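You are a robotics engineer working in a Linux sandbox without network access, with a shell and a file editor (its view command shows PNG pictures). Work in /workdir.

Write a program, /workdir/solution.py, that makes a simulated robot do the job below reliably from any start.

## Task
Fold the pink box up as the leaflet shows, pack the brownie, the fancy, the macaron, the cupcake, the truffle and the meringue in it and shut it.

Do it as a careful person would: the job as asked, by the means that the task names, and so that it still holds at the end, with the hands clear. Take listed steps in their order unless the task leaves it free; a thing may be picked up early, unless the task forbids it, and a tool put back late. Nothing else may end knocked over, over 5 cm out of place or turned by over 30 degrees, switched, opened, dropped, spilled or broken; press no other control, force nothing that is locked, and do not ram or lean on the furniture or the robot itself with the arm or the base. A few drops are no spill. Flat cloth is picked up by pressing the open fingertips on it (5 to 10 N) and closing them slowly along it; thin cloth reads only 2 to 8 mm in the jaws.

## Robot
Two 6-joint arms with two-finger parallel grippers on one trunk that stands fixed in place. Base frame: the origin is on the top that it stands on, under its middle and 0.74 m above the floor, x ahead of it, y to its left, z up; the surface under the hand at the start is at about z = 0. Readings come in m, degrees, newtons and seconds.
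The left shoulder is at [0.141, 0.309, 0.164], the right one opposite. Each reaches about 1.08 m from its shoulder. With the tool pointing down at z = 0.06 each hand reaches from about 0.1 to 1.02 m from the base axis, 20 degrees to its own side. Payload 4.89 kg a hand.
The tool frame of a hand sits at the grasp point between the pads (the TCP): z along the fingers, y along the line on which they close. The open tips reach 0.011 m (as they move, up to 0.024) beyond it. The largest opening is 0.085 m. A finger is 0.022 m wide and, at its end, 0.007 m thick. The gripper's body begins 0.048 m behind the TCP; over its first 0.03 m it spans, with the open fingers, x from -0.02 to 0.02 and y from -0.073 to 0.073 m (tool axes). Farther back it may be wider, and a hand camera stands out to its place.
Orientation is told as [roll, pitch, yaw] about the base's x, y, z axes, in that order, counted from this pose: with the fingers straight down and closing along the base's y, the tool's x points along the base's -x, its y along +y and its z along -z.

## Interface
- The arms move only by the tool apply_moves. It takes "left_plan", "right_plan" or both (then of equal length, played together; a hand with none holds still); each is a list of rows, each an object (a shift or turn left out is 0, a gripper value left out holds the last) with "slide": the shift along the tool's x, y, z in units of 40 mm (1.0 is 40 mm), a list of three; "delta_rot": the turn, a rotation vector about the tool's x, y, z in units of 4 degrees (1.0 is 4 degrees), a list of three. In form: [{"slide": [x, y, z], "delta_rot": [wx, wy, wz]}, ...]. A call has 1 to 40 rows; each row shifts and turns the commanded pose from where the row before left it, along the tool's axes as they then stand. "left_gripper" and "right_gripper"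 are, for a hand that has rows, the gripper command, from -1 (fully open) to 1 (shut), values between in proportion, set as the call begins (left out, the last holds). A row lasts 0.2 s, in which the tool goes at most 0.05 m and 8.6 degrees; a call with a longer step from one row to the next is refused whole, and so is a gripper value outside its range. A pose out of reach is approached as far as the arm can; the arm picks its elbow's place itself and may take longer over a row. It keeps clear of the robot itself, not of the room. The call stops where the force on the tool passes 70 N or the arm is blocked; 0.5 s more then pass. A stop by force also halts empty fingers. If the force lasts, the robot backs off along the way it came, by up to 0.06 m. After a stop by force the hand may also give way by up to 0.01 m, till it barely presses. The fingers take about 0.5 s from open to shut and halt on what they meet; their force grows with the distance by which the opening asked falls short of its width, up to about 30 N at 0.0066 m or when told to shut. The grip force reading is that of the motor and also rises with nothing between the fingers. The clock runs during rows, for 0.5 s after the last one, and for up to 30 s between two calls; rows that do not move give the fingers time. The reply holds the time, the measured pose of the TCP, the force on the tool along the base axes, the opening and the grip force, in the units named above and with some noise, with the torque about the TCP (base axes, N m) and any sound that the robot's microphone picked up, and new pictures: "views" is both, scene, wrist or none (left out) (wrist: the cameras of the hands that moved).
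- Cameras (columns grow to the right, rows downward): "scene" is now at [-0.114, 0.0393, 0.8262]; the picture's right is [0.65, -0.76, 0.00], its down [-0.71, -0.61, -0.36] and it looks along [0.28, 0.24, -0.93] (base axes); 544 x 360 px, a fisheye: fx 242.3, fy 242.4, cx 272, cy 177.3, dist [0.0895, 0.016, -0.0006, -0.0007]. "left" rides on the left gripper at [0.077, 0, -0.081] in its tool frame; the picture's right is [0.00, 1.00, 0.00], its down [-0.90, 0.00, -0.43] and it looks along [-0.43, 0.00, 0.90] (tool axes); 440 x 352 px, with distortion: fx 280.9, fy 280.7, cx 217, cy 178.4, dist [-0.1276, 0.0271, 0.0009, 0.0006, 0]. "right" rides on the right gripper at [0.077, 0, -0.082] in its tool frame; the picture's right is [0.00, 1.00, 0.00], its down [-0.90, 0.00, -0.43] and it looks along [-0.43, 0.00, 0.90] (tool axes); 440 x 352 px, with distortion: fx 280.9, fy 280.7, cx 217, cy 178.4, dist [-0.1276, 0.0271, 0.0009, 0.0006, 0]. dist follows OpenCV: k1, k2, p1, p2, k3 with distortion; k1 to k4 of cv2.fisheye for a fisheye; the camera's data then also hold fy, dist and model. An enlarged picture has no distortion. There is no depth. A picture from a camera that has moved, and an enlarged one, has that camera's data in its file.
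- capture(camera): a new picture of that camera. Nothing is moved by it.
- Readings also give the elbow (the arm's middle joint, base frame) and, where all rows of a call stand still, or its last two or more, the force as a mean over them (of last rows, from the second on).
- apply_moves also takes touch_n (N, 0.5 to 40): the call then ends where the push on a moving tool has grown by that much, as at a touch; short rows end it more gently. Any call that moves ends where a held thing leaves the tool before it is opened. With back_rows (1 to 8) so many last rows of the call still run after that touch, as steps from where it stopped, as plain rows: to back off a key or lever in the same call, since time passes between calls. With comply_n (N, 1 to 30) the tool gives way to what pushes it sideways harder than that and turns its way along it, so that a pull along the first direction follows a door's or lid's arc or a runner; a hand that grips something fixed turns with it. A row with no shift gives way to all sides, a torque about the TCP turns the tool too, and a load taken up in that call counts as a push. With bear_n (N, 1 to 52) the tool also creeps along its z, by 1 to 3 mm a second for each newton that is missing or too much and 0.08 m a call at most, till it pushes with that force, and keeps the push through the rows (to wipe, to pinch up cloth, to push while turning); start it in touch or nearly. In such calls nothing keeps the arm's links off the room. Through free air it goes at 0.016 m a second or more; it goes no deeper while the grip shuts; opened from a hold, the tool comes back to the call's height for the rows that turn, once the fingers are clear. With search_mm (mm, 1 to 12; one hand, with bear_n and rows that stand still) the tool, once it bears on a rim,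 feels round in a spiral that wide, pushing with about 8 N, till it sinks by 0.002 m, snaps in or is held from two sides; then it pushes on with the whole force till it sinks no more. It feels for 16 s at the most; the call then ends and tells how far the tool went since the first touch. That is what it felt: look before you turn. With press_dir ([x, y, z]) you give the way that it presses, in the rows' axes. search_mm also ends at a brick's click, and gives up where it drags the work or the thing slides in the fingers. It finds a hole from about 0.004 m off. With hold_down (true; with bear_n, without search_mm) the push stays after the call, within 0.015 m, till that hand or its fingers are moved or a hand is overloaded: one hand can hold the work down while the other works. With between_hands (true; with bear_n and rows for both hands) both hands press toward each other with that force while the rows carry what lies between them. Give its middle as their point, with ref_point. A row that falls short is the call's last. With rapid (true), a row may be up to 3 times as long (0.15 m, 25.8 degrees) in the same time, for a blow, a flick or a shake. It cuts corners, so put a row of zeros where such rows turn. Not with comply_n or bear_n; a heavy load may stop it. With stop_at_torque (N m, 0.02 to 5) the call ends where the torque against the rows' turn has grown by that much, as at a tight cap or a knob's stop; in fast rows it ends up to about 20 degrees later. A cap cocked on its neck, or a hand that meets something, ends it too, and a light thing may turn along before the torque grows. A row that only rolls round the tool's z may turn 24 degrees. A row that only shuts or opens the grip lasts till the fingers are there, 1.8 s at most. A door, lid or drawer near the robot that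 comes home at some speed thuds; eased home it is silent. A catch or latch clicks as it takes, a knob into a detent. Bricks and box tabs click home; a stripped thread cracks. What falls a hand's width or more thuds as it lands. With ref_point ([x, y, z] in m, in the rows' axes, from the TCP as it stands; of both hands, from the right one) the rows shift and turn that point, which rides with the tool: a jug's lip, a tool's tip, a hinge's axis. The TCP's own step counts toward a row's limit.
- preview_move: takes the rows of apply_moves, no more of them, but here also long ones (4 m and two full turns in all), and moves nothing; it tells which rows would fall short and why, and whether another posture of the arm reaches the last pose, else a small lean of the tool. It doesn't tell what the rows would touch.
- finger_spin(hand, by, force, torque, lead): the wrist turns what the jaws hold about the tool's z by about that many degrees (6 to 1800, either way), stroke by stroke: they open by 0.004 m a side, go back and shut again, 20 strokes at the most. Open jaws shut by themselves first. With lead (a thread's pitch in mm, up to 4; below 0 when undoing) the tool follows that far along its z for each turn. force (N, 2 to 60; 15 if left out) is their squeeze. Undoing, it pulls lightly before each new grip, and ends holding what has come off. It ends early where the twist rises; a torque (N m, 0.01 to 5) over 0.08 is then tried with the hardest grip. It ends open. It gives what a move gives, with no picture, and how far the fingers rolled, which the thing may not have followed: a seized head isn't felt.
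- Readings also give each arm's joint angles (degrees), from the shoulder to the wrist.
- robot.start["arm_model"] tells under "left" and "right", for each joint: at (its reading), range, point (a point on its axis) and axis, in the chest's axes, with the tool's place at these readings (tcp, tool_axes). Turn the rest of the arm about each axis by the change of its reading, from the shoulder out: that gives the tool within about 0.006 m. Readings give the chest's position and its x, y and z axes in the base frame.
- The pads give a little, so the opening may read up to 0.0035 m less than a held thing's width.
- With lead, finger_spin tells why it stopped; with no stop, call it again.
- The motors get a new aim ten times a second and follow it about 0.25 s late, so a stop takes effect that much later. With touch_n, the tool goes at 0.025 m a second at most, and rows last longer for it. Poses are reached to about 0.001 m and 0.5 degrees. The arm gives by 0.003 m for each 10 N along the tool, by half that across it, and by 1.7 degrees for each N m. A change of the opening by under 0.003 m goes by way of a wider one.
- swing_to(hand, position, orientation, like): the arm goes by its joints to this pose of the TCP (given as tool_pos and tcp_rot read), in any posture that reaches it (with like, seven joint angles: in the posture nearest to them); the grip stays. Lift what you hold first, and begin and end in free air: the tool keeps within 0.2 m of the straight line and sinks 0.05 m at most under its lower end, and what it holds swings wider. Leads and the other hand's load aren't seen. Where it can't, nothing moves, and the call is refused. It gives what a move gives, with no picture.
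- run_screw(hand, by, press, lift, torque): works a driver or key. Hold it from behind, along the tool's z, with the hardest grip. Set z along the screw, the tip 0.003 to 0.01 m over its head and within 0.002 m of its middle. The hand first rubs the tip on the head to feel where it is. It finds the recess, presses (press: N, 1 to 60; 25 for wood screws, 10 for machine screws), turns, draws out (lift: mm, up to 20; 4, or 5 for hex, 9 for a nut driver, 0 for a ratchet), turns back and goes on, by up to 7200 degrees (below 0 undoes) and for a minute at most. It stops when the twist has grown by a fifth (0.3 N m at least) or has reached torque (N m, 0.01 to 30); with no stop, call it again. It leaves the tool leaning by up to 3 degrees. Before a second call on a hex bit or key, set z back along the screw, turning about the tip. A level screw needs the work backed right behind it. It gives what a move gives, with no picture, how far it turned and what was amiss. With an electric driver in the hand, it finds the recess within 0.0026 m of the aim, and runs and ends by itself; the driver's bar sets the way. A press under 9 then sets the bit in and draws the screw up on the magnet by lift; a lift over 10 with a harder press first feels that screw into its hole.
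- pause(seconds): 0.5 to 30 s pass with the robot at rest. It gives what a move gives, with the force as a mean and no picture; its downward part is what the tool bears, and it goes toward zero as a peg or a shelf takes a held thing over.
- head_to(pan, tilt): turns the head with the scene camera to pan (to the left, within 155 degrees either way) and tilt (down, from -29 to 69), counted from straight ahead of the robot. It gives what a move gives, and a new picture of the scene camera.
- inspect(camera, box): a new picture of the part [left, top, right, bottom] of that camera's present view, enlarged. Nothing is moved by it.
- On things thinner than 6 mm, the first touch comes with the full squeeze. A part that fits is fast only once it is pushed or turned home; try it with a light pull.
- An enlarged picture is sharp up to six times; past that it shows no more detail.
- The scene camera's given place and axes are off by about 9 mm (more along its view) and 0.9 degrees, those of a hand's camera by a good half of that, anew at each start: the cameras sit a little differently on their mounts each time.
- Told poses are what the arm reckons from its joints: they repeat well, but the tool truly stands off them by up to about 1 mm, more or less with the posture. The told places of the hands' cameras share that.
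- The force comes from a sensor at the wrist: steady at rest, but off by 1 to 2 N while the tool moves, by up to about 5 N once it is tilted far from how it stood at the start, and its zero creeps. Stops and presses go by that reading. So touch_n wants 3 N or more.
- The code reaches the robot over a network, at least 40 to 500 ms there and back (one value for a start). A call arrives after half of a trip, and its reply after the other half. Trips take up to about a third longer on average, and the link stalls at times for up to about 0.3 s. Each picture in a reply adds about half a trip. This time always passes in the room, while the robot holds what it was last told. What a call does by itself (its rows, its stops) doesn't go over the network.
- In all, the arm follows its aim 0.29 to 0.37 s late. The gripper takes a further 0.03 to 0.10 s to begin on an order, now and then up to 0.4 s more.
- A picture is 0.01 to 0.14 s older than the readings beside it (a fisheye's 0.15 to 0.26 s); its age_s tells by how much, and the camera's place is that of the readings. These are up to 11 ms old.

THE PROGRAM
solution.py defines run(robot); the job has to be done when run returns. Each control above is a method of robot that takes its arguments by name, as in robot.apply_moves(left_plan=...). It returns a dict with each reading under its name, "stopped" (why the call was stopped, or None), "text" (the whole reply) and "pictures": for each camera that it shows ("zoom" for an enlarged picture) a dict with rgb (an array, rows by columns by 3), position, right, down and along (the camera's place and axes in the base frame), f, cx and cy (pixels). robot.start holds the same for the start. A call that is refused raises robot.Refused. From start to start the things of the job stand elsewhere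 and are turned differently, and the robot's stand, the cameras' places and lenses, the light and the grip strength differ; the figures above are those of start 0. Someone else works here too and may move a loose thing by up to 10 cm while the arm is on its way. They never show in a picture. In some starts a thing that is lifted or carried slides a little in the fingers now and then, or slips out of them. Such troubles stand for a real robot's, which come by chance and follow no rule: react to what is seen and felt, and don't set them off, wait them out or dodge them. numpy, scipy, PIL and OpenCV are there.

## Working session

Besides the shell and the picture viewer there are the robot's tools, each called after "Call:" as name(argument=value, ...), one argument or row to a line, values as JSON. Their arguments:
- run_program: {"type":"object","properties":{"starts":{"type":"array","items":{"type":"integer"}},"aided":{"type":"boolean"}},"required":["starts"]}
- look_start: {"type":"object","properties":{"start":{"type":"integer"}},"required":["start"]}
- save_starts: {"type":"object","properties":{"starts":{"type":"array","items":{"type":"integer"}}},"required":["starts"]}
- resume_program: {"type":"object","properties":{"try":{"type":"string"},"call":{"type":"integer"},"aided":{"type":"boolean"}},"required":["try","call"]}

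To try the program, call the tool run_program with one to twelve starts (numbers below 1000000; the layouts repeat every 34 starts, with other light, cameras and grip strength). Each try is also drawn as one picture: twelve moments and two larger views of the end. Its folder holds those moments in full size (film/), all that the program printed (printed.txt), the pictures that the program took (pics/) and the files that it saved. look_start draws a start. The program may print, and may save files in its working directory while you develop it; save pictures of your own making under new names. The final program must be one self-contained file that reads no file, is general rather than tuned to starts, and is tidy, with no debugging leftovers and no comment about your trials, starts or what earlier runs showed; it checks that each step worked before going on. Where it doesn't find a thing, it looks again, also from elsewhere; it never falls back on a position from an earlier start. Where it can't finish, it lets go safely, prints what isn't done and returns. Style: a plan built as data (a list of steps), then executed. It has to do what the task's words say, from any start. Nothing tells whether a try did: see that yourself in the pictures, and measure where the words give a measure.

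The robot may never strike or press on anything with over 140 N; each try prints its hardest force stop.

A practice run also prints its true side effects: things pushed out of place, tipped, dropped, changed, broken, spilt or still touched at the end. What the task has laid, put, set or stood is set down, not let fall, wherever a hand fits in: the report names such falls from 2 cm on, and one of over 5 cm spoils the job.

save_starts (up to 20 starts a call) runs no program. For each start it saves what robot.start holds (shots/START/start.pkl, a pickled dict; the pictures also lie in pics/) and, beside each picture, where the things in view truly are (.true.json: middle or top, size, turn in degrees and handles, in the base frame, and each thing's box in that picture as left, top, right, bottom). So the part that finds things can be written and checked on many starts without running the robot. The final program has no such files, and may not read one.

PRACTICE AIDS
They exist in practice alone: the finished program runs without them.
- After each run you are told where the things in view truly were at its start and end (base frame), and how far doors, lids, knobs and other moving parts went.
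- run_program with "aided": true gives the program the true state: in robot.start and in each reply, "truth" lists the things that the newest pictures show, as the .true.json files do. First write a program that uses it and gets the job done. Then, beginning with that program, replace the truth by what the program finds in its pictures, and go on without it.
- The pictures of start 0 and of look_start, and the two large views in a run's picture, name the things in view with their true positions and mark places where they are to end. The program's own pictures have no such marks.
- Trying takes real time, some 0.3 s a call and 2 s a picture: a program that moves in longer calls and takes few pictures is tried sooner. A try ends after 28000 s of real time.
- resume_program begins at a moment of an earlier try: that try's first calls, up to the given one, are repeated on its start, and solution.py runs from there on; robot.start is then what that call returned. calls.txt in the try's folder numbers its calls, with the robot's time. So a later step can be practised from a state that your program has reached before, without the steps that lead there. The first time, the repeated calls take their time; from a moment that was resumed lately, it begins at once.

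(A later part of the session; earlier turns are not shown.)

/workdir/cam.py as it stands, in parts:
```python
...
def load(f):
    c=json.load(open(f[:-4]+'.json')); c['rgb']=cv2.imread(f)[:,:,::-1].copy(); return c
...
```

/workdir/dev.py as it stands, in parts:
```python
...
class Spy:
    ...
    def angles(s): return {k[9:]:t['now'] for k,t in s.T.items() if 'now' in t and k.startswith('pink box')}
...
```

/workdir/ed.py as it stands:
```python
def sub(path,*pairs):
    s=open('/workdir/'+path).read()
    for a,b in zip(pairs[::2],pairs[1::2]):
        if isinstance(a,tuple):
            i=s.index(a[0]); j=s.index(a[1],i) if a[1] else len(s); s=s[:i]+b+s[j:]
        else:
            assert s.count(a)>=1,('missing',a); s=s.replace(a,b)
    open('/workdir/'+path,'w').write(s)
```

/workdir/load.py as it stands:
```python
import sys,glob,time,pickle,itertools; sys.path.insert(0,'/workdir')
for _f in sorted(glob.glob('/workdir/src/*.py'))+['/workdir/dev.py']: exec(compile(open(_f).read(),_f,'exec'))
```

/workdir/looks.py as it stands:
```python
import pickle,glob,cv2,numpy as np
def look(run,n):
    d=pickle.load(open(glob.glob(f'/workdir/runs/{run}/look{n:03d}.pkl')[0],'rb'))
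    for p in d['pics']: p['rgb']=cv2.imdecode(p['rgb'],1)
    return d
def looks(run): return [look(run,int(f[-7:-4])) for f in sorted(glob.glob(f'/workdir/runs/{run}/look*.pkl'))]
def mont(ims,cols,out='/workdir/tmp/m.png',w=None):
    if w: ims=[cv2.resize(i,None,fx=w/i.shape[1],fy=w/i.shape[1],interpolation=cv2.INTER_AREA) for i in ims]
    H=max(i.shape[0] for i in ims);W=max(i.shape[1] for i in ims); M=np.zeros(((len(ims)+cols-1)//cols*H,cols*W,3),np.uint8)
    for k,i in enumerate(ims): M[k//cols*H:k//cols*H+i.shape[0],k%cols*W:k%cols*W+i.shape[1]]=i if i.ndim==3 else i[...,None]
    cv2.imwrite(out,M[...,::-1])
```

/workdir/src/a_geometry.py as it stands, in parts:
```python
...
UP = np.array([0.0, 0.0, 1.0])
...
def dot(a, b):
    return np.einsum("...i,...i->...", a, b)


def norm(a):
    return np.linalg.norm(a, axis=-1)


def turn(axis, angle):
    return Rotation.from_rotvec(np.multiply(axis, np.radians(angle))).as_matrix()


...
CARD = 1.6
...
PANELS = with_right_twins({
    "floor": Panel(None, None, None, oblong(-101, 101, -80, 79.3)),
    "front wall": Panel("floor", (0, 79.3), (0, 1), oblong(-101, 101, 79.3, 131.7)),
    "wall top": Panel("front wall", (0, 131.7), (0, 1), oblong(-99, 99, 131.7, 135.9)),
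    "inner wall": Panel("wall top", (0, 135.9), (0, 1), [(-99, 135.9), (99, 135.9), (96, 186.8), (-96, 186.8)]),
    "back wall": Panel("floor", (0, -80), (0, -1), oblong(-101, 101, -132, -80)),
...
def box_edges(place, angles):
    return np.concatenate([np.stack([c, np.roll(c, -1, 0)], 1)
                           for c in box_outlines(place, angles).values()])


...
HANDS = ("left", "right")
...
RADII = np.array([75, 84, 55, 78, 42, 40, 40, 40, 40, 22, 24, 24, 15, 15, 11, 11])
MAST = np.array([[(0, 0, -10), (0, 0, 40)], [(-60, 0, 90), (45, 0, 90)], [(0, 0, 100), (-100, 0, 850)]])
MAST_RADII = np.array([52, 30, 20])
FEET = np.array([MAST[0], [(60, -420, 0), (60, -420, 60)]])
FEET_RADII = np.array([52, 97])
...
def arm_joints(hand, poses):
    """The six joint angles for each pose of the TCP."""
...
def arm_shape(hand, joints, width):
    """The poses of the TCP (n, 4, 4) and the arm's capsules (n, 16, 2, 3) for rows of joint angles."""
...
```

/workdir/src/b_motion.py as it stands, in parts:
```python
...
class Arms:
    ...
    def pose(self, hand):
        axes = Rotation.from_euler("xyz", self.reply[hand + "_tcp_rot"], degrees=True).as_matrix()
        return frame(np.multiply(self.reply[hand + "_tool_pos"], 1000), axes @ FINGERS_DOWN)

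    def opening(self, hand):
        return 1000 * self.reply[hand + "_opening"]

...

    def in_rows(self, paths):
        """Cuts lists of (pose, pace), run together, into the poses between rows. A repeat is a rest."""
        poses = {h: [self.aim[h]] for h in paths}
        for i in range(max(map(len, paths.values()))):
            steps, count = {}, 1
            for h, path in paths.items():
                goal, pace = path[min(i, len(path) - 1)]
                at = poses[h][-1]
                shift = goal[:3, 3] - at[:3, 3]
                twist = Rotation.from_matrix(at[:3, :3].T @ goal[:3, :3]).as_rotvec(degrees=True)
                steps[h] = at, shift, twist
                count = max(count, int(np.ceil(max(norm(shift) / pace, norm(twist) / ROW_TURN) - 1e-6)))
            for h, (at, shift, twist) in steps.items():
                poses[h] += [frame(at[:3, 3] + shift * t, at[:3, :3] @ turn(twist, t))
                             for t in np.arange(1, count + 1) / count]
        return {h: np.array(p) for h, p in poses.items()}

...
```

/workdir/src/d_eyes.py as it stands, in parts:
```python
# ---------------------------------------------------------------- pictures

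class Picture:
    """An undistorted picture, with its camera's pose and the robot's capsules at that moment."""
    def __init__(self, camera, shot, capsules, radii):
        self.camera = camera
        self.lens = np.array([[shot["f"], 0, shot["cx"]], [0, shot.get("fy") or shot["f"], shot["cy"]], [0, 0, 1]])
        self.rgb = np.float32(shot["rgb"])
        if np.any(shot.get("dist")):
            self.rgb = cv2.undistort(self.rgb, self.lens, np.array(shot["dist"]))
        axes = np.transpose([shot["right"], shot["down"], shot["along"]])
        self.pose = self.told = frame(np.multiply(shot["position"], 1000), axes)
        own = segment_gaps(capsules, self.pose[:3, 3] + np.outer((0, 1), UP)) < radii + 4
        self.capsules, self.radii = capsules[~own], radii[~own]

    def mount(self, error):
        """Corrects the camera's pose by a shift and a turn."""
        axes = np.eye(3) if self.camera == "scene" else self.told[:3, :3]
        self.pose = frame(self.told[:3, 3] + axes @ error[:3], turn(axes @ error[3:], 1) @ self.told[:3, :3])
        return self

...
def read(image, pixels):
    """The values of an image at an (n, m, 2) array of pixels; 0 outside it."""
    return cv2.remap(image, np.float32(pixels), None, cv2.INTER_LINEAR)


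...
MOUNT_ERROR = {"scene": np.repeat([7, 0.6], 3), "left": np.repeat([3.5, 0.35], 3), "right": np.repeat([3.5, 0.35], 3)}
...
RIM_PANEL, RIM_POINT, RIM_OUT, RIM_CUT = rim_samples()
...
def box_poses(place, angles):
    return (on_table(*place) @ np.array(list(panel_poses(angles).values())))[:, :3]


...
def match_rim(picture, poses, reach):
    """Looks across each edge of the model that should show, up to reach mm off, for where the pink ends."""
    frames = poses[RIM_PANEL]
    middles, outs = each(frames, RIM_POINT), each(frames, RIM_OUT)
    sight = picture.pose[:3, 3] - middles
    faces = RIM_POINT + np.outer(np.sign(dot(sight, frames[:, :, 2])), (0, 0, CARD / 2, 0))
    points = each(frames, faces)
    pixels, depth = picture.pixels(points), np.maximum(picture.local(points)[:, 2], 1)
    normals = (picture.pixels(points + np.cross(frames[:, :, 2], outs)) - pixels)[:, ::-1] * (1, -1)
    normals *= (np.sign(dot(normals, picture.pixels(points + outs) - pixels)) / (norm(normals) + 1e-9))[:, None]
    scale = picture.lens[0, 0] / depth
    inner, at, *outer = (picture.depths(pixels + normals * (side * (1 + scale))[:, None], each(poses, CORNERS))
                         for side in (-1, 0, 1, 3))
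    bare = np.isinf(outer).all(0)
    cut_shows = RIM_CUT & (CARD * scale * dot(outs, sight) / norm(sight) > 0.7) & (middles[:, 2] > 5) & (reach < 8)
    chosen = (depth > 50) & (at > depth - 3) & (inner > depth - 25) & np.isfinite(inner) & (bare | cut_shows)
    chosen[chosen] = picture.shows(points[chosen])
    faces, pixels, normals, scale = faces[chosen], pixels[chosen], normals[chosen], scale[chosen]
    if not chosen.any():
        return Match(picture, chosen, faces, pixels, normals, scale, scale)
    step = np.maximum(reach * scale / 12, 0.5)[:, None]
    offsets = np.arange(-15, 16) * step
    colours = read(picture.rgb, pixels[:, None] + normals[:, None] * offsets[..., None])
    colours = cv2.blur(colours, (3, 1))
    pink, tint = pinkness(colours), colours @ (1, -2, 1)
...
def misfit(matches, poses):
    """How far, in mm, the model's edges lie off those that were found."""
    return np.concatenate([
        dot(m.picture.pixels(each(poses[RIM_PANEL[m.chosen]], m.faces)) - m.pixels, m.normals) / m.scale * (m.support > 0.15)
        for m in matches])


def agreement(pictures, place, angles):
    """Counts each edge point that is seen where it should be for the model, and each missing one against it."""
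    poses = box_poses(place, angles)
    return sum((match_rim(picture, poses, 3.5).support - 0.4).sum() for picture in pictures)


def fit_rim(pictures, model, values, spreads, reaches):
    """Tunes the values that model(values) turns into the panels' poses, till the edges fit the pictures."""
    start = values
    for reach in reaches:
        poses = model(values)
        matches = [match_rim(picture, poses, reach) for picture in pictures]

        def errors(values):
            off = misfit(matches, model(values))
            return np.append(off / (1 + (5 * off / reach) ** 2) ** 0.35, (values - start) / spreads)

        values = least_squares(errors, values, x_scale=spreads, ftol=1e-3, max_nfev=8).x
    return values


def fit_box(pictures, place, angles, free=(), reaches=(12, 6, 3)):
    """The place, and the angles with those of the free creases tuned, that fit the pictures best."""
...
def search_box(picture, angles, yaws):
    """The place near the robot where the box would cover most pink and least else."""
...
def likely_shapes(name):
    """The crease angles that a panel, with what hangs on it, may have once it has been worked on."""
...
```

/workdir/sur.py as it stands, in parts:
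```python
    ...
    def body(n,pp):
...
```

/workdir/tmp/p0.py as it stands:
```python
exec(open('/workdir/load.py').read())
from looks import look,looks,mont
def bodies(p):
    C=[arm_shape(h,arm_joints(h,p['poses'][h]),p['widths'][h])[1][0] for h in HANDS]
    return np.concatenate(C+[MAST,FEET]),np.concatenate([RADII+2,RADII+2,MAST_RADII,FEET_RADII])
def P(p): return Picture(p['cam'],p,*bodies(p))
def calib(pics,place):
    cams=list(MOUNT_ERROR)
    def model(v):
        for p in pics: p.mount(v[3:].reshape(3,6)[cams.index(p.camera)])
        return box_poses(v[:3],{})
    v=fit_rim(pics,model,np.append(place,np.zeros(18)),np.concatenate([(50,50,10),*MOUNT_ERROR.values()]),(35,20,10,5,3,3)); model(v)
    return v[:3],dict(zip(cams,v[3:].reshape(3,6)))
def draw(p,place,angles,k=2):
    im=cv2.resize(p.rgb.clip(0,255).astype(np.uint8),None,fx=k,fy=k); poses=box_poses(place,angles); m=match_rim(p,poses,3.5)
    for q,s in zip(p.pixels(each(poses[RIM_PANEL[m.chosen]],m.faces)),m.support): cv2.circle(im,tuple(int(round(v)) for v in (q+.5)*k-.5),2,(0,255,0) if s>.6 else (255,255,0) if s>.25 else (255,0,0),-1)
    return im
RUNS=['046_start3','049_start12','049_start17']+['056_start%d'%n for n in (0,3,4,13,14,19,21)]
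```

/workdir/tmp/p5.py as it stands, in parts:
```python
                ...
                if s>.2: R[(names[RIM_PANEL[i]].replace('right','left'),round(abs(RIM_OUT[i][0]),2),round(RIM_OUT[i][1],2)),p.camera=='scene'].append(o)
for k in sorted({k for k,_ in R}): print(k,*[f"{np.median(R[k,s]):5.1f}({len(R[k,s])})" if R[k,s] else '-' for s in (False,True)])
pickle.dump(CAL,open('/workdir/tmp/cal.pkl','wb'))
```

```bash
cd /workdir && cat >> src/d_eyes.py <<'E'
# ---------------------------------------------------------------- what the robot knows of the table

BOX_GROUND = (-250, -500), (330, 60)
SWEET_GROUND = (-100, -130), (620, 540)
LEAFLET_GROUND = (200, -620), (760, 200)


class Eyes:
    """Takes pictures and keeps track of the box, its creases and the sweets."""

    def __init__(self, robot, arms):
        self.robot, self.arms = robot, arms
        self.mounts = {camera: np.zeros(6) for camera in MOUNT_ERROR}
        self.fisheye = None
        self.place = None  # x, y and yaw of the box
        self.angles = {}
        self.unsure = set()  # panels that were worked on since they were last seen
        self.fixed = set()  # creases that are locked
        self.sweets = {}  # x, y and yaw of each

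    def view(self, camera, ground=BOX_GROUND):
        """A picture from a hand, or an enlarged one of a part of the table from the head."""
        if camera == "scene":
            lens = self.fisheye
            corners = np.array([(x, y, 0) for x, _ in ground for _, y in ground]) / 1000 - lens["position"]
            corners = corners @ np.transpose([lens["right"], lens["down"], lens["along"]])
            pixels = cv2.fisheye.distortPoints((corners[:, :2] / corners[:, 2:])[None], np.eye(3), np.array(lens["dist"]))[0]
            pixels = np.clip(pixels * lens["f"] + (lens["cx"], lens["cy"]), 0, np.subtract(lens["rgb"].shape[1::-1], 1))
            shot = self.robot.inspect(camera=camera, box=[int(p) for p in (*pixels.min(0), *pixels.max(0))])["pictures"]["zoom"]
        else:
            shot = self.robot.capture(camera=camera)["pictures"][camera]
        return Picture(camera, shot, *self.arms.body()).mount(self.mounts[camera])

    def box_views(self):
        return [self.view("scene")] + [self.view(hand) for hand in HANDS if self.arms.aim[hand][2, 3] < 250]

    def loose(self, angles):
        return [name for name, angle in angles.items() if abs(angle) > 5 and name not in self.fixed]

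    def locate(self, pictures):
        """Fits the box where it is expected and, if it does not show well there, wherever it may have got to."""
        def fitted(place):
            place = fit_box(pictures[:1], place, self.angles, reaches=(24, 12))[0]
            return fit_box(pictures, place, self.angles, self.loose(self.angles), (9, 5, 3))

        fits = [fitted(self.place)]
        if np.mean(supports(pictures, *fits[0])) < 0.7:
            fits.append(fitted(search_box(pictures[0], self.angles, self.place[2] + np.arange(-60, 61, 4))))
        return max(fits, key=lambda fit: agreement(pictures, *fit))

    def see_box(self, *names):
        """Measures where the box is, and how the named panels stand."""
        pictures = self.box_views()
        self.place, angles = self.locate(pictures)
        for name in names:
            shape = max(likely_shapes(name), key=lambda shape: agreement(pictures, self.place, {**angles, **shape}))
            angles.update(shape)
            self.place, angles = fit_box(pictures, self.place, angles, self.loose(angles), (5, 3))
            self.angles.update({crease: angles[crease] for crease in shape})
            self.unsure.discard(name)
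        self.quality = np.mean(supports(pictures, self.place, angles)), len(supports(pictures, self.place, angles))
        self.arms.edges = box_edges(self.place, self.angles)

    def fix(self, angles):
        self.angles.update(angles)
        self.fixed.update(angles)
        self.unsure.difference_update(angles)


E
python3 - <<'E'
from ed import sub
sub('src/d_eyes.py',('def agreement','def fit_rim'),'''def supports(pictures, place, angles):
    """For each edge point that should show, how well it does: from 0 to 1."""
    poses = box_poses(place, angles)
    return np.concatenate([[0]] + [match_rim(picture, poses, 3.5).support for picture in pictures])


def agreement(pictures, place, angles):
    return (supports(pictures, place, angles) - 0.4).sum()


''')
sub('src/b_motion.py','    def in_rows(self','''    def body(self):
        """The capsules of the whole robot as it stands, and their radii."""
        shapes = [arm_shape(h, arm_joints(h, self.pose(h)), self.opening(h))[1][0] for h in HANDS]
        return np.concatenate(shapes + [MAST, FEET]), np.concatenate([RADII + 2, RADII + 2, MAST_RADII, FEET_RADII])

    def in_rows(self''')
E
cat > tmp/p7.py <<'E'
exec(open('/workdir/tmp/p0.py').read()); import types
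CAL=pickle.load(open('/workdir/tmp/cal.pkl','rb')); ab=lambda k:''.join(w[0] for w in k.split())
for r in sys.argv[1:] or RUNS:
    E=Eyes(None,types.SimpleNamespace()); out=[]; errs=[]; t=time.time(); Q=[]
    for i,d in enumerate(looks(r)):
        if d['tag']!='box' or max(d['angles'].values())>120: continue
        if d['angles'].get('inner wall',0)>80 and not E.fixed: E.fix({n:90 for n in ("front wall", "wall top", "inner wall", "left side", "right side","left front ear", "right front ear")})
        if d['name']=='lid': E.angles.update({"back wall": 88, "lid": 92, "lid flap": 86})
        names=[d['name']] if d['name'] else [k for k,v in d['angles'].items() if abs(v-E.angles.get(k,0))>15 and abs(v)>1 and k not in('wall top','inner wall')]
        E.box_views=lambda:[P(p).mount(CAL[r][p['cam']]) for p in d['pics']]
        E.place=np.array(d['guess'],float); E.see_box(*names); e=E.place-d['place']; errs.append(e); Q.append(E.quality[0])
        if names: out.append(f"{i+1}:"+','.join(f"{ab(n)}{E.angles[n]:.0f}/{d['angles'].get(n,0):.0f}" for n in names))
        if norm(e*(1,1,2))>3.2 or E.quality[0]<.6: out.append(f"<<{i+1}:{e} q{E.quality[0]:.2f}/{E.quality[1]} from {d['guess']-d['place']}>>")
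    print(r,'mean',np.median(errs,0),'sd',np.std(errs,0),f'q{np.median(Q):.2f} {(time.time()-t)/len(errs):.1f}s',' '.join(out),flush=True)
E
export OMP_NUM_THREADS=1; python3 tmp/p7.py 056_start13 056_start0 049_start12 > tmp/o1 & python3 tmp/p7.py 056_start21 056_start4 056_start14; wait; cat tmp/o1
```

```text
056_start21 mean [ 1.  -0.1  0.1] sd [0.8 0.6 0.3] q0.87 0.3s 12:ls93/93 15:rs93/94 19:lfe92/92 25:rfe93/91 30:lbe91/90 36:rbe93/92 39:fw43/42 43:llw94/93 <<43:[ 1.9 -1.3  0.1] q0.59/175 from [0. 1. 0.]>> 46:rlw95/94 49:lf47/48 97:l93/93 98:l91/93
056_start4 mean [-0.7 -0.4 -0.1] sd [0.3 0.2 0.3] q0.87 0.2s 12:ls93/93 15:rs93/94 17:lfe-15/-13 19:lfe-14/-13 20:rbe-80/-79 26:lfe91/92 31:rfe93/92 36:lbe87/86 40:rbe-74/-72 45:rbe-74/-72 50:rbe-74/-72 55:rbe-74/-72
056_start14 mean [-0.   1.1 -0.5] sd [ 29.  168.2   2.1] q0.76 0.3s 20:ls93/93 23:rs94/94 27:lfe93/92 32:rfe96/92 37:lbe93/92 40:rbe111/118 <<40:[ 6.3  2.8 -2.3] q0.40/194 from [ 48. -73. -40.]>> 43:rbe85/82 49:rbe94/91 52:fw44/0 <<53:[ -190. -1102.   -14.] q0.00/94 from [-166. -904.  -42.]>> <<55:[0. 0. 0.] q0.00/1 from [0. 0. 0.]>> <<57:[0. 0. 0.] q0.00/1 from [0. 0. 0.]>>
056_start13 mean [-0.2  1.3  0.1] sd [0.9 0.6 0.3] q0.86 0.3s 10:ls94/93 13:rs93/94 17:lfe93/92 22:rfe93/92 26:lbe74/76 32:lbe91/92 37:rbe92/91 40:fw49/0 44:llw94/94 47:rlw96/95 50:lf48/50 85:l93/93 86:l93/93
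056_start0 mean [ 1.7 -0.2  0.2] sd [0.8 0.5 0.2] q0.84 0.3s 8:ls94/94 11:rs94/94 15:lfe91/93 20:rfe92/92 25:lbe94/93 30:rbe93/92 33:fw43/42 37:llw93/93 <<38:[ 2.9 -1.9  0.2] q0.75/253 from [0. 0. 0.]>> 40:rlw93/95 43:lf48/49 <<51:[ 3.7 -0.3  0.2] q0.88/234 from [ 2. -1.  0.]>> <<59:[ 3.8 -0.2  0.2] q0.87/234 from [0. 0. 0.]>> <<67:[ 3.7 -0.4  0.2] q0.87/234 from [0. 0. 0.]>>
049_start12 mean [-0.6  0.3  0.4] sd [0.7 0.7 0.3] q0.82 0.3s 10:ls94/94 13:rs93/94 16:lfe-42/91 17:lfe93/91 21:rfe91/92 26:lbe95/93 32:rbe90/92 35:fw44/0 <<38:[-0.1 -0.9  0.4] q0.55/185 from [ 0. -1.  0.]>> 39:llw94/93 42:rlw93/94 45:lf100/100
```

```bash
cd /workdir && cat > tmp/p8.py <<'E'
exec(open('/workdir/tmp/p0.py').read()); from collections import defaultdict
CAL=pickle.load(open('/workdir/tmp/cal.pkl','rb')); R=defaultdict(list); names=list(PANELS); ims=[]
for r in ['056_start13','056_start0','049_start12','056_start21']:
    out=[]
    for i,d in enumerate(looks(r)):
        if d['tag']=='calib': e0=calib([P(p) for p in d['pics']],d['place'])[0]-d['place']
        if d['tag']!='box' or d['angles'].get('inner wall',0)<80: continue
        ps=[P(p).mount(CAL[r][p['cam']]) for p in d['pics']]; pl=fit_box(ps,d['place'],d['angles'])[0]; e=pl-d['place']-e0
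        out.append(f"{i+1}:{turn(UP,-pl[2])@e}")
        if r=='056_start0' and i+1==51: ims=[draw(p,d['place']+e0,d['angles'],3) for p in ps]
        poses=box_poses(d['place']+e0,d['angles'])
        for p in ps:
            m=match_rim(p,poses,5); off=-misfit([m],poses)
            for j,o,s in zip(np.flatnonzero(m.chosen),off,m.support):
                if s>.2: R[(names[RIM_PANEL[j]].replace('right','left'),round(abs(RIM_OUT[j][0]),2),round(RIM_OUT[j][1],2),bool(RIM_CUT[j])),p.camera=='scene'].append(o)
    print(r,' '.join(' '.join(out).split()))
for k in sorted({k for k,_ in R}):
    if len(R[k,0])+len(R[k,1])>60: print(k,*[f"{np.median(R[k,s]):5.1f}({len(R[k,s])})" if R[k,s] else '-' for s in (False,True)])
mont(ims,2,w=980)
E
OMP_NUM_THREADS=1 python3 tmp/p8.py | sed 's/np.float64//g'
```

```text
056_start13 41:[-0.3 0.6 -0.4] 42:[-0.4 0.9 -0.4] 43:[ 0.6 1.1 -0.5] 44:[ 0.5 0.4 -0.6] 45:[ 1.7 1.3 -0.9] 46:[-0.4 0.5 -0.3] 47:[-0.4 1.1 -0.2] 48:[-0.2 1.5 -0.4] 49:[ 1.1 1.3 -0.5] 50:[ 0.1 1.5 -0.4] 51:[ 0.1 2. -0.4] 54:[ 0.3 0.3 -0.5] 59:[ 0.3 0.4 -0.3] 64:[ 0.2 0.5 -0.4] 69:[ 0.3 0.5 -0.8] 72:[ 0.4 1.4 -0.9] 75:[ 1.1 0.3 -0.6] 80:[ 0.9 0.2 -0.6] 83:[ 0.5 0.8 -0.5] 84:[ 0. 0.9 -0.4] 85:[-0.1 0. -0.2] 86:[-0.6 0.1 -0.4]
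056_start0 34:[ 0.7 0.9 -0.3] 35:[ 0.6 1.1 -0.3] 36:[ 1. 1.5 -0.2] 37:[ 0.9 1.7 -0.2] 38:[ 0.8 1.7 -0.2] 39:[-0.5 -0.2 -0.5] 40:[-0. 0.2 -0.6] 41:[ 0.2 0.3 -0.4] 42:[0.5 0.9 0. ] 43:[0.3 0.3 0. ] 44:[0.3 0.7 0.1] 51:[ 0.3 1.3 -0.3] 59:[ 0.3 1.3 -0.3] 67:[ 0.5 1.3 -0.3]
049_start12 36:[ 0.8 0.4 -0.3] 37:[ 0.8 0.3 -0.3] 38:[ 1.1 1.7 -0.3] 39:[ 1.3 2.1 -0.4] 40:[ 2.2 2.4 -0.6] 41:[ 0.3 1. -0.9] 42:[ 0. 0.5 -0.9] 43:[ 0.2 0.9 -0.6] 44:[-0.1 2.2 -0. ] 45:[ 0.5 1. -0. ] 46:[0.5 0.9 0. ] 49:[ 1. 0.3 -0.1] 53:[ 0.5 0.6 -0.7] 57:[0.3 0.2 0.1] 61:[ 0.4 0.1 -0.7] 63:[ 0.3 0.2 -0.7] 65:[ 0.5 1. -0.7] 68:[ 0.9 -0.4 0.1] 72:[ 0.7 -0.2 -0.2] 77:[ 0.7 -0.1 -0.2] 79:[ 0.6 1. -0.3]
056_start21 40:[-0.1 0. 0.3] 41:[-0.2 0.2 0.3] 42:[0.7 0.9 0.3] 43:[ 0.9 1.2 -0. ] 44:[1. 1.1 0. ] 45:[-0.6 -0.2 0.3] 46:[-0.1 0.2 0.2] 47:[0. 1.1 0.3] 48:[ 0.8 0.9 -0. ] 49:[ 0.3 1.1 -0. ] 50:[0.4 0.9 0.1] 53:[-0.2 0.3 0.1] 62:[0.6 0.9 0.2] 70:[0.3 0.6 0.3] 75:[0.6 0.6 0.3] 80:[-0.3 0.1 -0.1] 85:[ 0.8 0.4 -0.3] 92:[ 0.7 0.5 -0.3] 95:[ 0.5 0.2 -0.2] 96:[0.5 0.9 0.2] 97:[-0.7 -0.1 0.1] 98:[-0.8 -0. 0.1]
('back wall', (1.0), (0.0), True)   0.5(78)   0.5(526)
('floor', (0.0), (-1.0), False) -   1.0(61)
('floor', (0.0), (1.0), False)   0.8(168)   0.2(2)
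('floor', (1.0), (0.0), False) -   0.3(795)
('front wall', (0.0), (-1.0), False)  -0.3(168) -
('front wall', (0.0), (1.0), False)   1.7(363)   2.1(556)
('front wall', (1.0), (0.0), True)   0.8(56)  -0.1(180)
('left back ear', (0.0), (-1.0), True)  -0.8(130) -
('left back ear', (0.0), (1.0), False)  -0.5(16)   0.2(565)
('left back ear', (0.88), (-0.48), True)  -0.6(81)  -0.1(341)
('left back ear', (1.0), (0.0), True)  -0.5(112)   0.4(703)
('left front ear', (0.0), (-1.0), False)   3.0(35)   0.8(334)
('left front ear', (1.0), (0.0), True)   1.9(119)  -0.4(375)
('left lid wing', (0.36), (-0.93), True)  -0.6(252)  -1.1(240)
('left lid wing', (0.5), (0.87), True)   0.5(46)   0.6(59)
('left lid wing', (0.75), (0.66), True)   0.4(43)   0.5(85)
('left lid wing', (0.87), (0.49), True)   0.0(90)  -0.1(217)
('left lid wing', (1.0), (0.0), False) -  -0.1(639)
('left lid wing', (1.0), (0.0), True)   0.1(385)  -0.4(771)
('left side', (0.0), (-1.0), False)   0.7(8)   1.2(235)
('left side', (0.0), (1.0), False) -   0.0(179)
('left side', (1.0), (0.0), False) -  -0.5(822)
('left side', (1.0), (0.0), True)  -0.0(353)   0.2(1543)
('lid', (0.0), (-1.0), False)   1.1(26)   0.7(187)
('lid', (1.0), (0.0), False)   0.2(40)   0.6(677)
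('lid flap', (0.0), (-1.0), True)  -0.7(289)  -0.5(774)
('lid flap', (0.0), (1.0), False) -  -0.1(188)
('lid flap', (0.97), (-0.25), True)  -0.1(225)  -0.1(353)
('wall top', (0.0), (-1.0), False)   0.8(461)   1.0(549)
```

View /workdir/tmp/m.png

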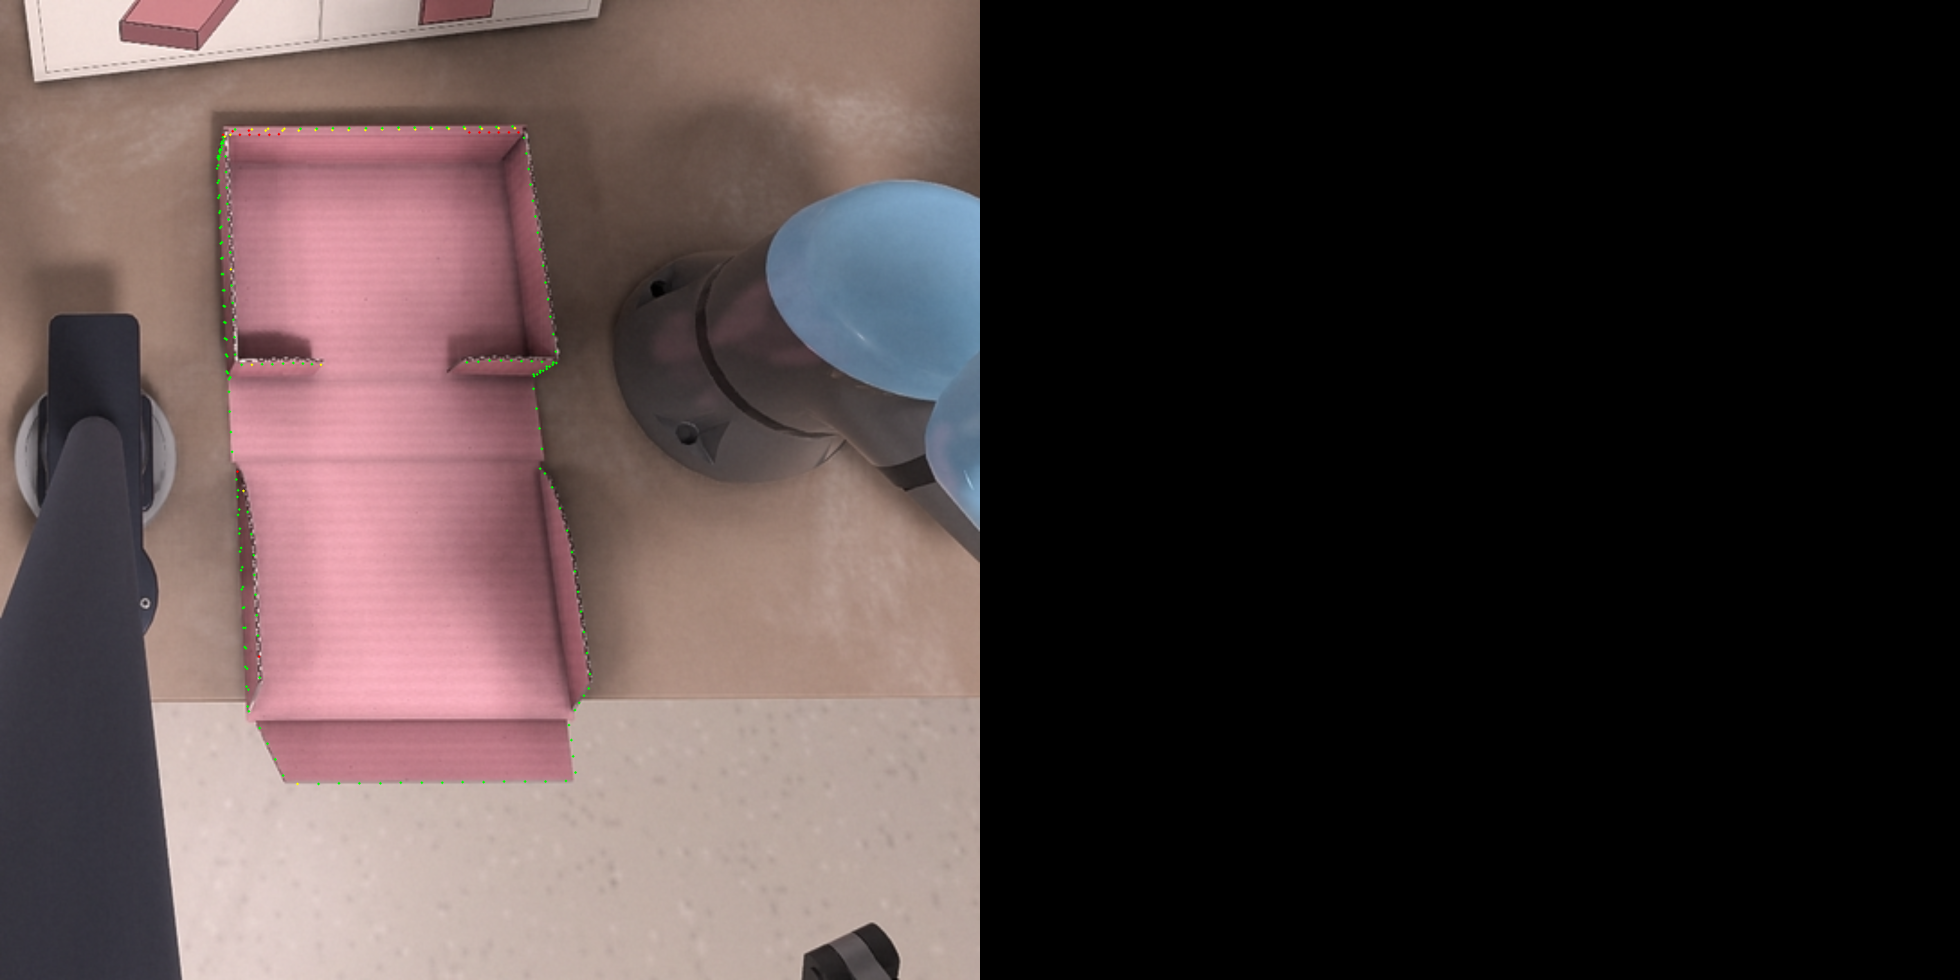

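```bash
cd /workdir && python3 - <<'E'
from ed import sub
sub('src/d_eyes.py','''    faces = RIM_POINT + np.outer(np.sign(dot(sight, frames[:, :, 2])), (0, 0, CARD / 2, 0))
''','''    # The pink ends on the card's near face at a cut, but goes on round a crease.
    face = np.sign(dot(sight, frames[:, :, 2])) * np.where(RIM_CUT, 1, -np.sign(dot(sight, outs)))
    faces = RIM_POINT + CARD / 2 * (np.outer(face, (0, 0, 1, 0)) + RIM_OUT * ~RIM_CUT[:, None] / 2)
''','''    chosen = (depth > 50) & (at > depth - 3) & (inner > depth - 25) & np.isfinite(inner) & (bare | cut_shows)
''','''    in_front = (at > depth - np.where(RIM_CUT, 0.5, 3)) & (inner > depth - 25) & np.isfinite(inner)
    chosen = (depth > 50) & in_front & (bare | cut_shows)
''')
E
export OMP_NUM_THREADS=1; python3 tmp/p8.py | head -4 | cut -c1-420;  python3 tmp/p7.py 056_start13 056_start0 049_start17 > tmp/o1 & python3 tmp/p7.py 056_start21 056_start3 056_start19; wait; cat tmp/o1
cat > tmp/p9.py <<'E'
exec(open('/workdir/tmp/p0.py').read())
SUR=RUNS[1:]+['056_start5','055_start1','047_start8','048_start9']
if __name__=='__main__' and len(sys.argv)>1 and sys.argv[0].endswith('p9.py'): mont([look(r,1)['pics'][int(sys.argv[1])]['rgb'] for r in SUR[:12]],4,w=490)
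E
python3 tmp/p9.py 3
```

```text
056_start13 41:[-0.2 0.2 -0.4] 42:[-0.2 0.2 -0.4] 43:[ 0.5 1. -0.5] 44:[ 0.4 0.2 -0.6] 45:[ 1.4 0.6 -0.9] 46:[-0.1 0.6 -0.3] 47:[-0.1 1.1 -0.2] 48:[ 0. 0.7 -0.3] 49:[ 0.9 1.2 -0.4] 50:[ 0.3 1.2 -0.5] 51:[ 0.2 1.1 -0.4] 54:[ 0.2 0.3 -0.4] 59:[ 0.4 0.4 -0.3] 64:[ 0.2 0.4 -0.3] 69:[ 0.4 0.3 -0.8] 72:[ 0.5 0.6 -0.9] 75:[ 1. 0.4 -0.6] 80:[ 1. 0.3 -0.6] 83:[ 0.6 0.2 -0.4] 84:[ 0.1 -0.1 -0.3] 85:[-0. 0. -0.2] 86:[-0.2 -0.1 
056_start0 34:[ 0.7 0.6 -0.3] 35:[ 0.8 0.5 -0.3] 36:[ 0.9 1.4 -0.1] 37:[ 0.8 1.6 -0.2] 38:[ 0.7 1. -0.2] 39:[-0. -0.1 -0.6] 40:[ 0.3 0.1 -0.7] 41:[ 0.4 0.4 -0.4] 42:[0.3 1. 0.1] 43:[0.3 0.3 0.1] 44:[0.1 0.2 0.2] 51:[ 0.4 1. -0.3] 59:[ 0.4 1. -0.3] 67:[ 0.5 1. -0.3]
049_start12 36:[ 0.9 0. -0.3] 37:[ 0.9 -0.2 -0.4] 38:[ 1.1 1.6 -0.3] 39:[ 1.1 2. -0.4] 40:[ 2.4 1.6 -0.7] 41:[ 0.7 1. -1. ] 42:[ 0.3 0.5 -1. ] 43:[ 0.4 0.3 -0.6] 44:[-0.1 2.2 0. ] 45:[ 0.5 1. -0. ] 46:[0.6 0.4 0. ] 49:[ 1.1 0.5 -0.1] 53:[ 0.7 0.8 -0.6] 57:[0.4 0.2 0.2] 61:[ 0.6 -0. -0.7] 63:[ 0.5 0.4 -0.7] 65:[ 0.6 0.2 -0.7] 68:[ 1.1 -0.4 0.1] 72:[ 0.6 -0.1 -0.1] 77:[ 0.8 -0.1 -0.2] 79:[ 0.6 0.5 -0.2]
056_start21 40:[ 0. -0.1 0.3] 41:[-0. -0. 0.3] 42:[0.6 0.7 0.3] 43:[ 0.8 1. -0. ] 44:[0.9 0.3 0. ] 45:[-0.2 -0.2 0.2] 46:[0.2 0.3 0.2] 47:[0.3 0. 0.3] 48:[0.8 0.8 0. ] 49:[ 0.4 1. -0. ] 50:[0.2 0.7 0.2] 53:[-0.1 0.3 0.1] 62:[0.7 0.6 0.3] 70:[0.5 0.6 0.3] 75:[0.7 0.4 0.3] 80:[-0.2 0. -0.1] 85:[ 0.8 0.4 -0.3] 92:[ 0.7 0.3 -0.2] 95:[ 0.5 -0.2 -0.2] 96:[0.6 0.4 0.2] 97:[-0.2 0.1 0.1] 98:[-0.3 -0. 0.1]
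056_start21 mean [ 1.  -0.1  0.1] sd [0.6 0.5 0.3] q0.90 0.3s 12:ls93/93 15:rs93/94 19:lfe92/92 25:rfe93/91 30:lbe91/90 36:rbe93/92 39:fw43/42 43:llw94/93 46:rlw94/94 49:lf47/48 97:l92/93 98:l93/93
056_start3 mean [0.6 1.2 0.5] sd [0.5 0.4 0.3] q0.89 0.3s 8:ls94/93 11:rs93/94 13:lfe93/93 15:lfe93/92 17:lfe53/54,rbe-84/-67 21:rfe93/92 22:rbe-67/-67 26:lbe72/72 32:lbe91/91 36:rbe-68/-67 41:rbe-68/-67 46:rbe-68/-67 51:rbe-67/-67
056_start19 mean [ 0.2 -0.3  0.2] sd [0.4 0.3 0.2] q0.88 0.2s 8:ls94/94 11:rs95/95 16:lfe94/94 18:rbe-84/-66 22:rfe93/92 23:rbe-66/-66 26:lbe78/76 32:lbe92/91 36:rbe-67/-65 41:rbe-67/-65 46:rbe-66/-65 51:rbe-67/-65
056_start13 mean [-0.3  1.1  0.1] sd [0.6 0.6 0.3] q0.88 0.3s 10:ls94/93 13:rs93/94 17:lfe93/92 22:rfe93/92 26:lbe75/76 32:lbe91/92 37:rbe92/91 40:fw49/0 44:llw94/94 47:rlw95/95 50:lf49/50 85:l91/93 86:l93/93
056_start0 mean [ 1.7 -0.2  0.2] sd [0.6 0.4 0.2] q0.89 0.3s 8:ls94/94 11:rs94/94 15:lfe91/93 20:rfe92/92 25:lbe94/93 30:rbe93/92 33:fw43/42 37:llw93/93 40:rlw92/95 43:lf48/49
049_start17 mean [ 0.7  0.3 -0.4] sd [0.6 0.4 0.3] q0.84 0.4s 6:ls94/94 9:rs94/94 13:lfe92/93 18:rfe0/93 19:rfe0/93 20:rfe94/93 23:lbe93/92 28:rbe95/92 31:fw44/0 <<34:[ 1.8 -0.  -0.4] q0.53/231 from [0. 0. 0.]>> 36:fw42/41 37:fw8/12 41:fw11/12 45:fw11/12
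```

View /workdir/tmp/m.png

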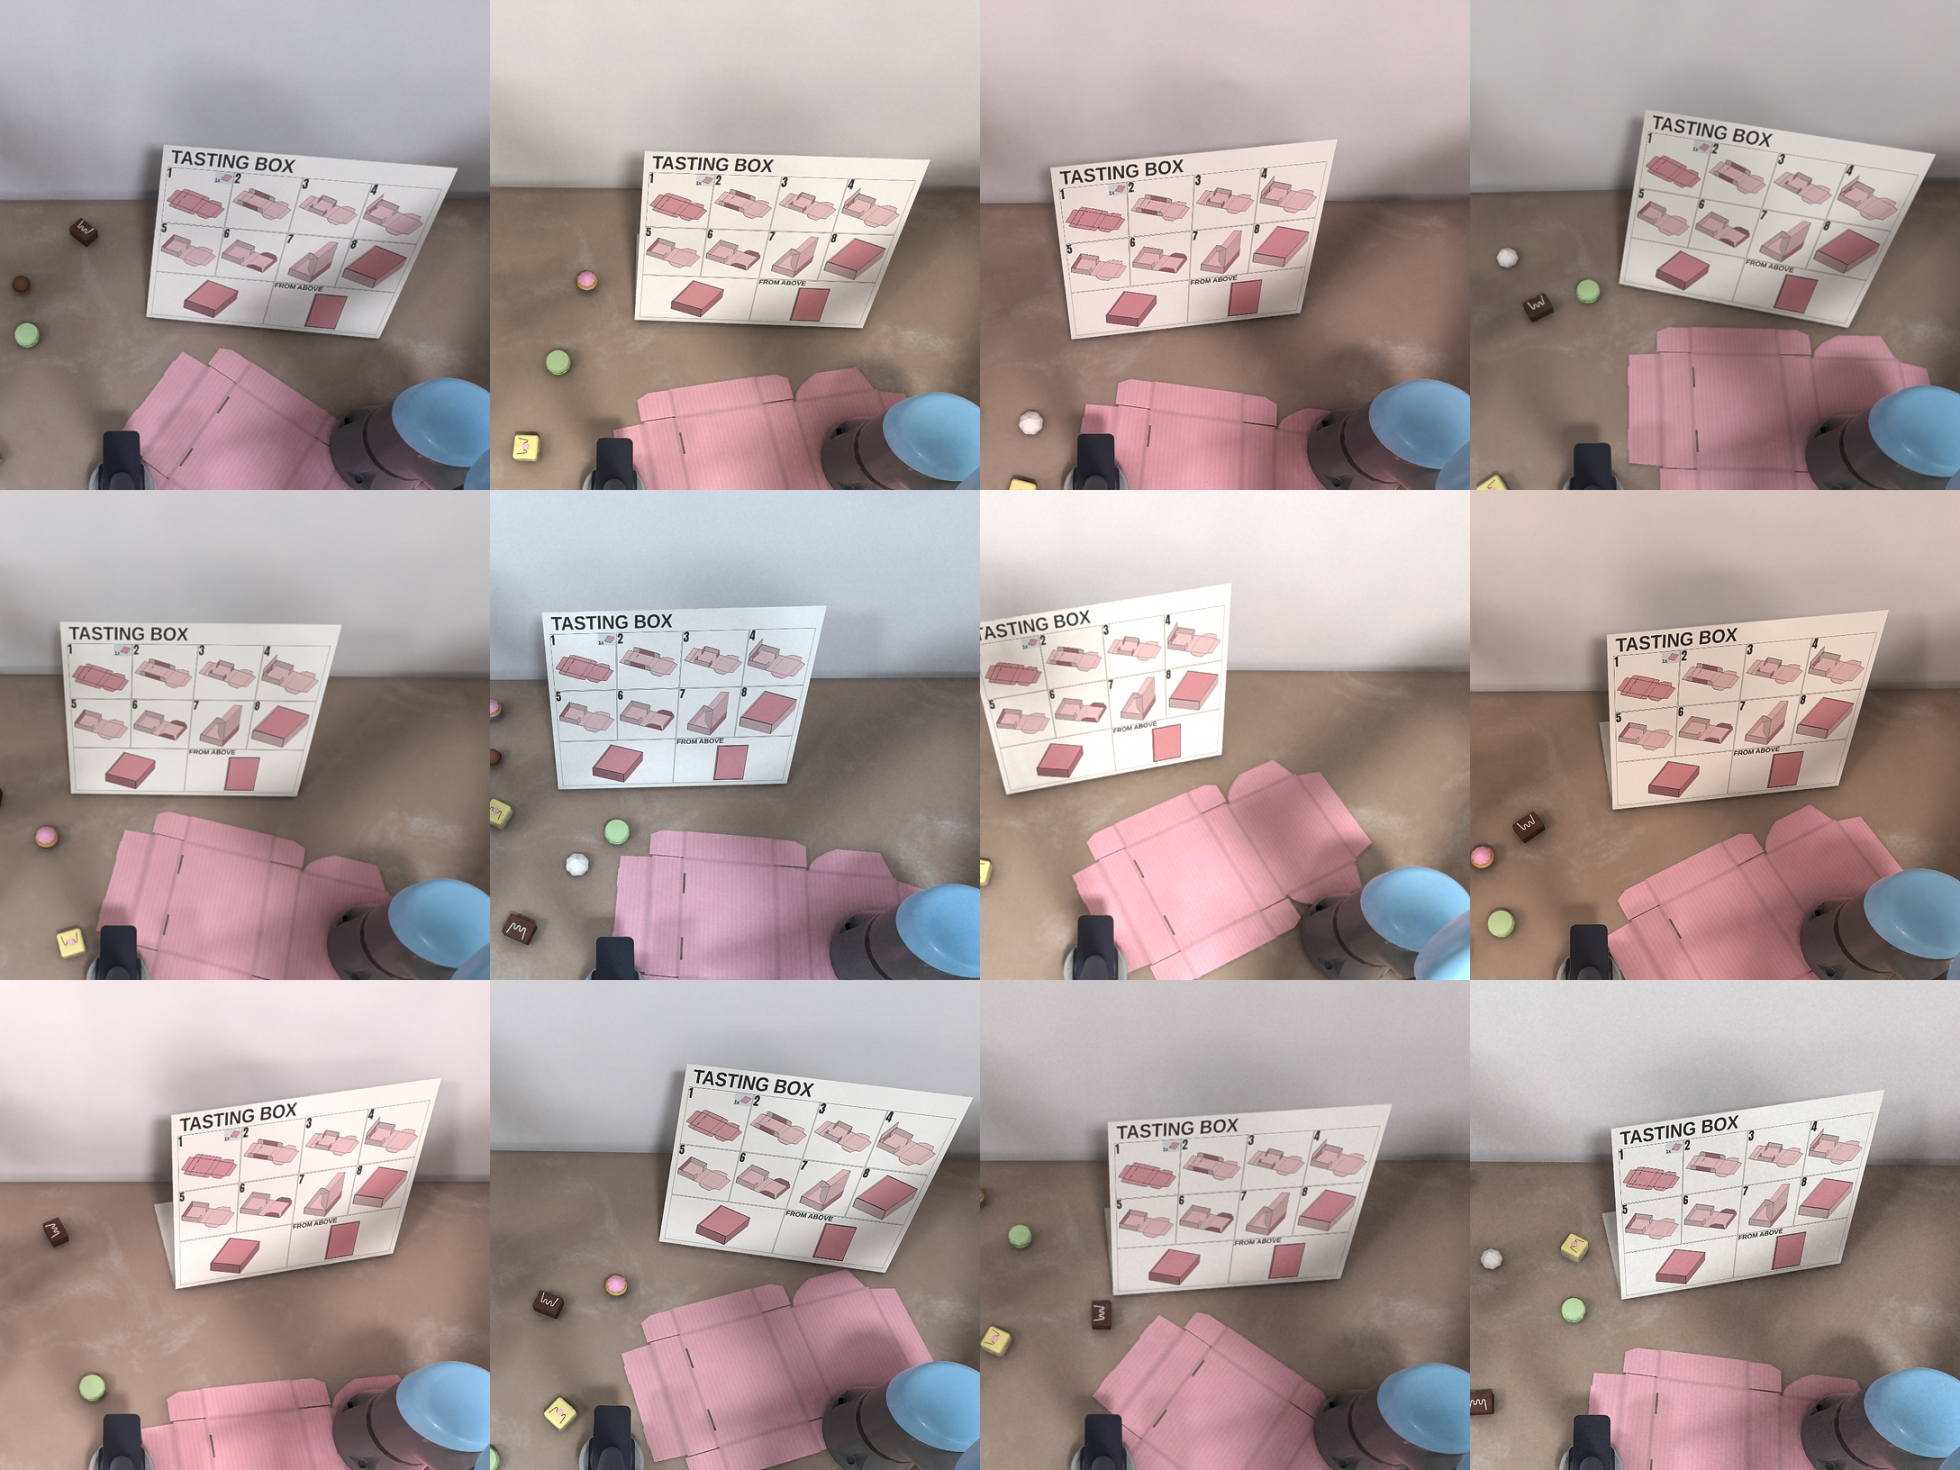

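```bash
cd /workdir && export OMP_NUM_THREADS=1 && cat > tmp/p10.py <<'E'
exec(open('/workdir/tmp/p9.py').read())
mont([look(r,1)['pics'][2]['rgb'] for r in SUR[:12:2]],3,out='tmp/m1.png')
ims=[d['pics'][0]['rgb'] for d in looks('056_start13')[50:] if d['tag'] in('sweet','held')]
mont([im for i,im in enumerate(ims) if i%4!=2],6,w=320)
E
python3 tmp/p10.py
```

```text
(no output)
```

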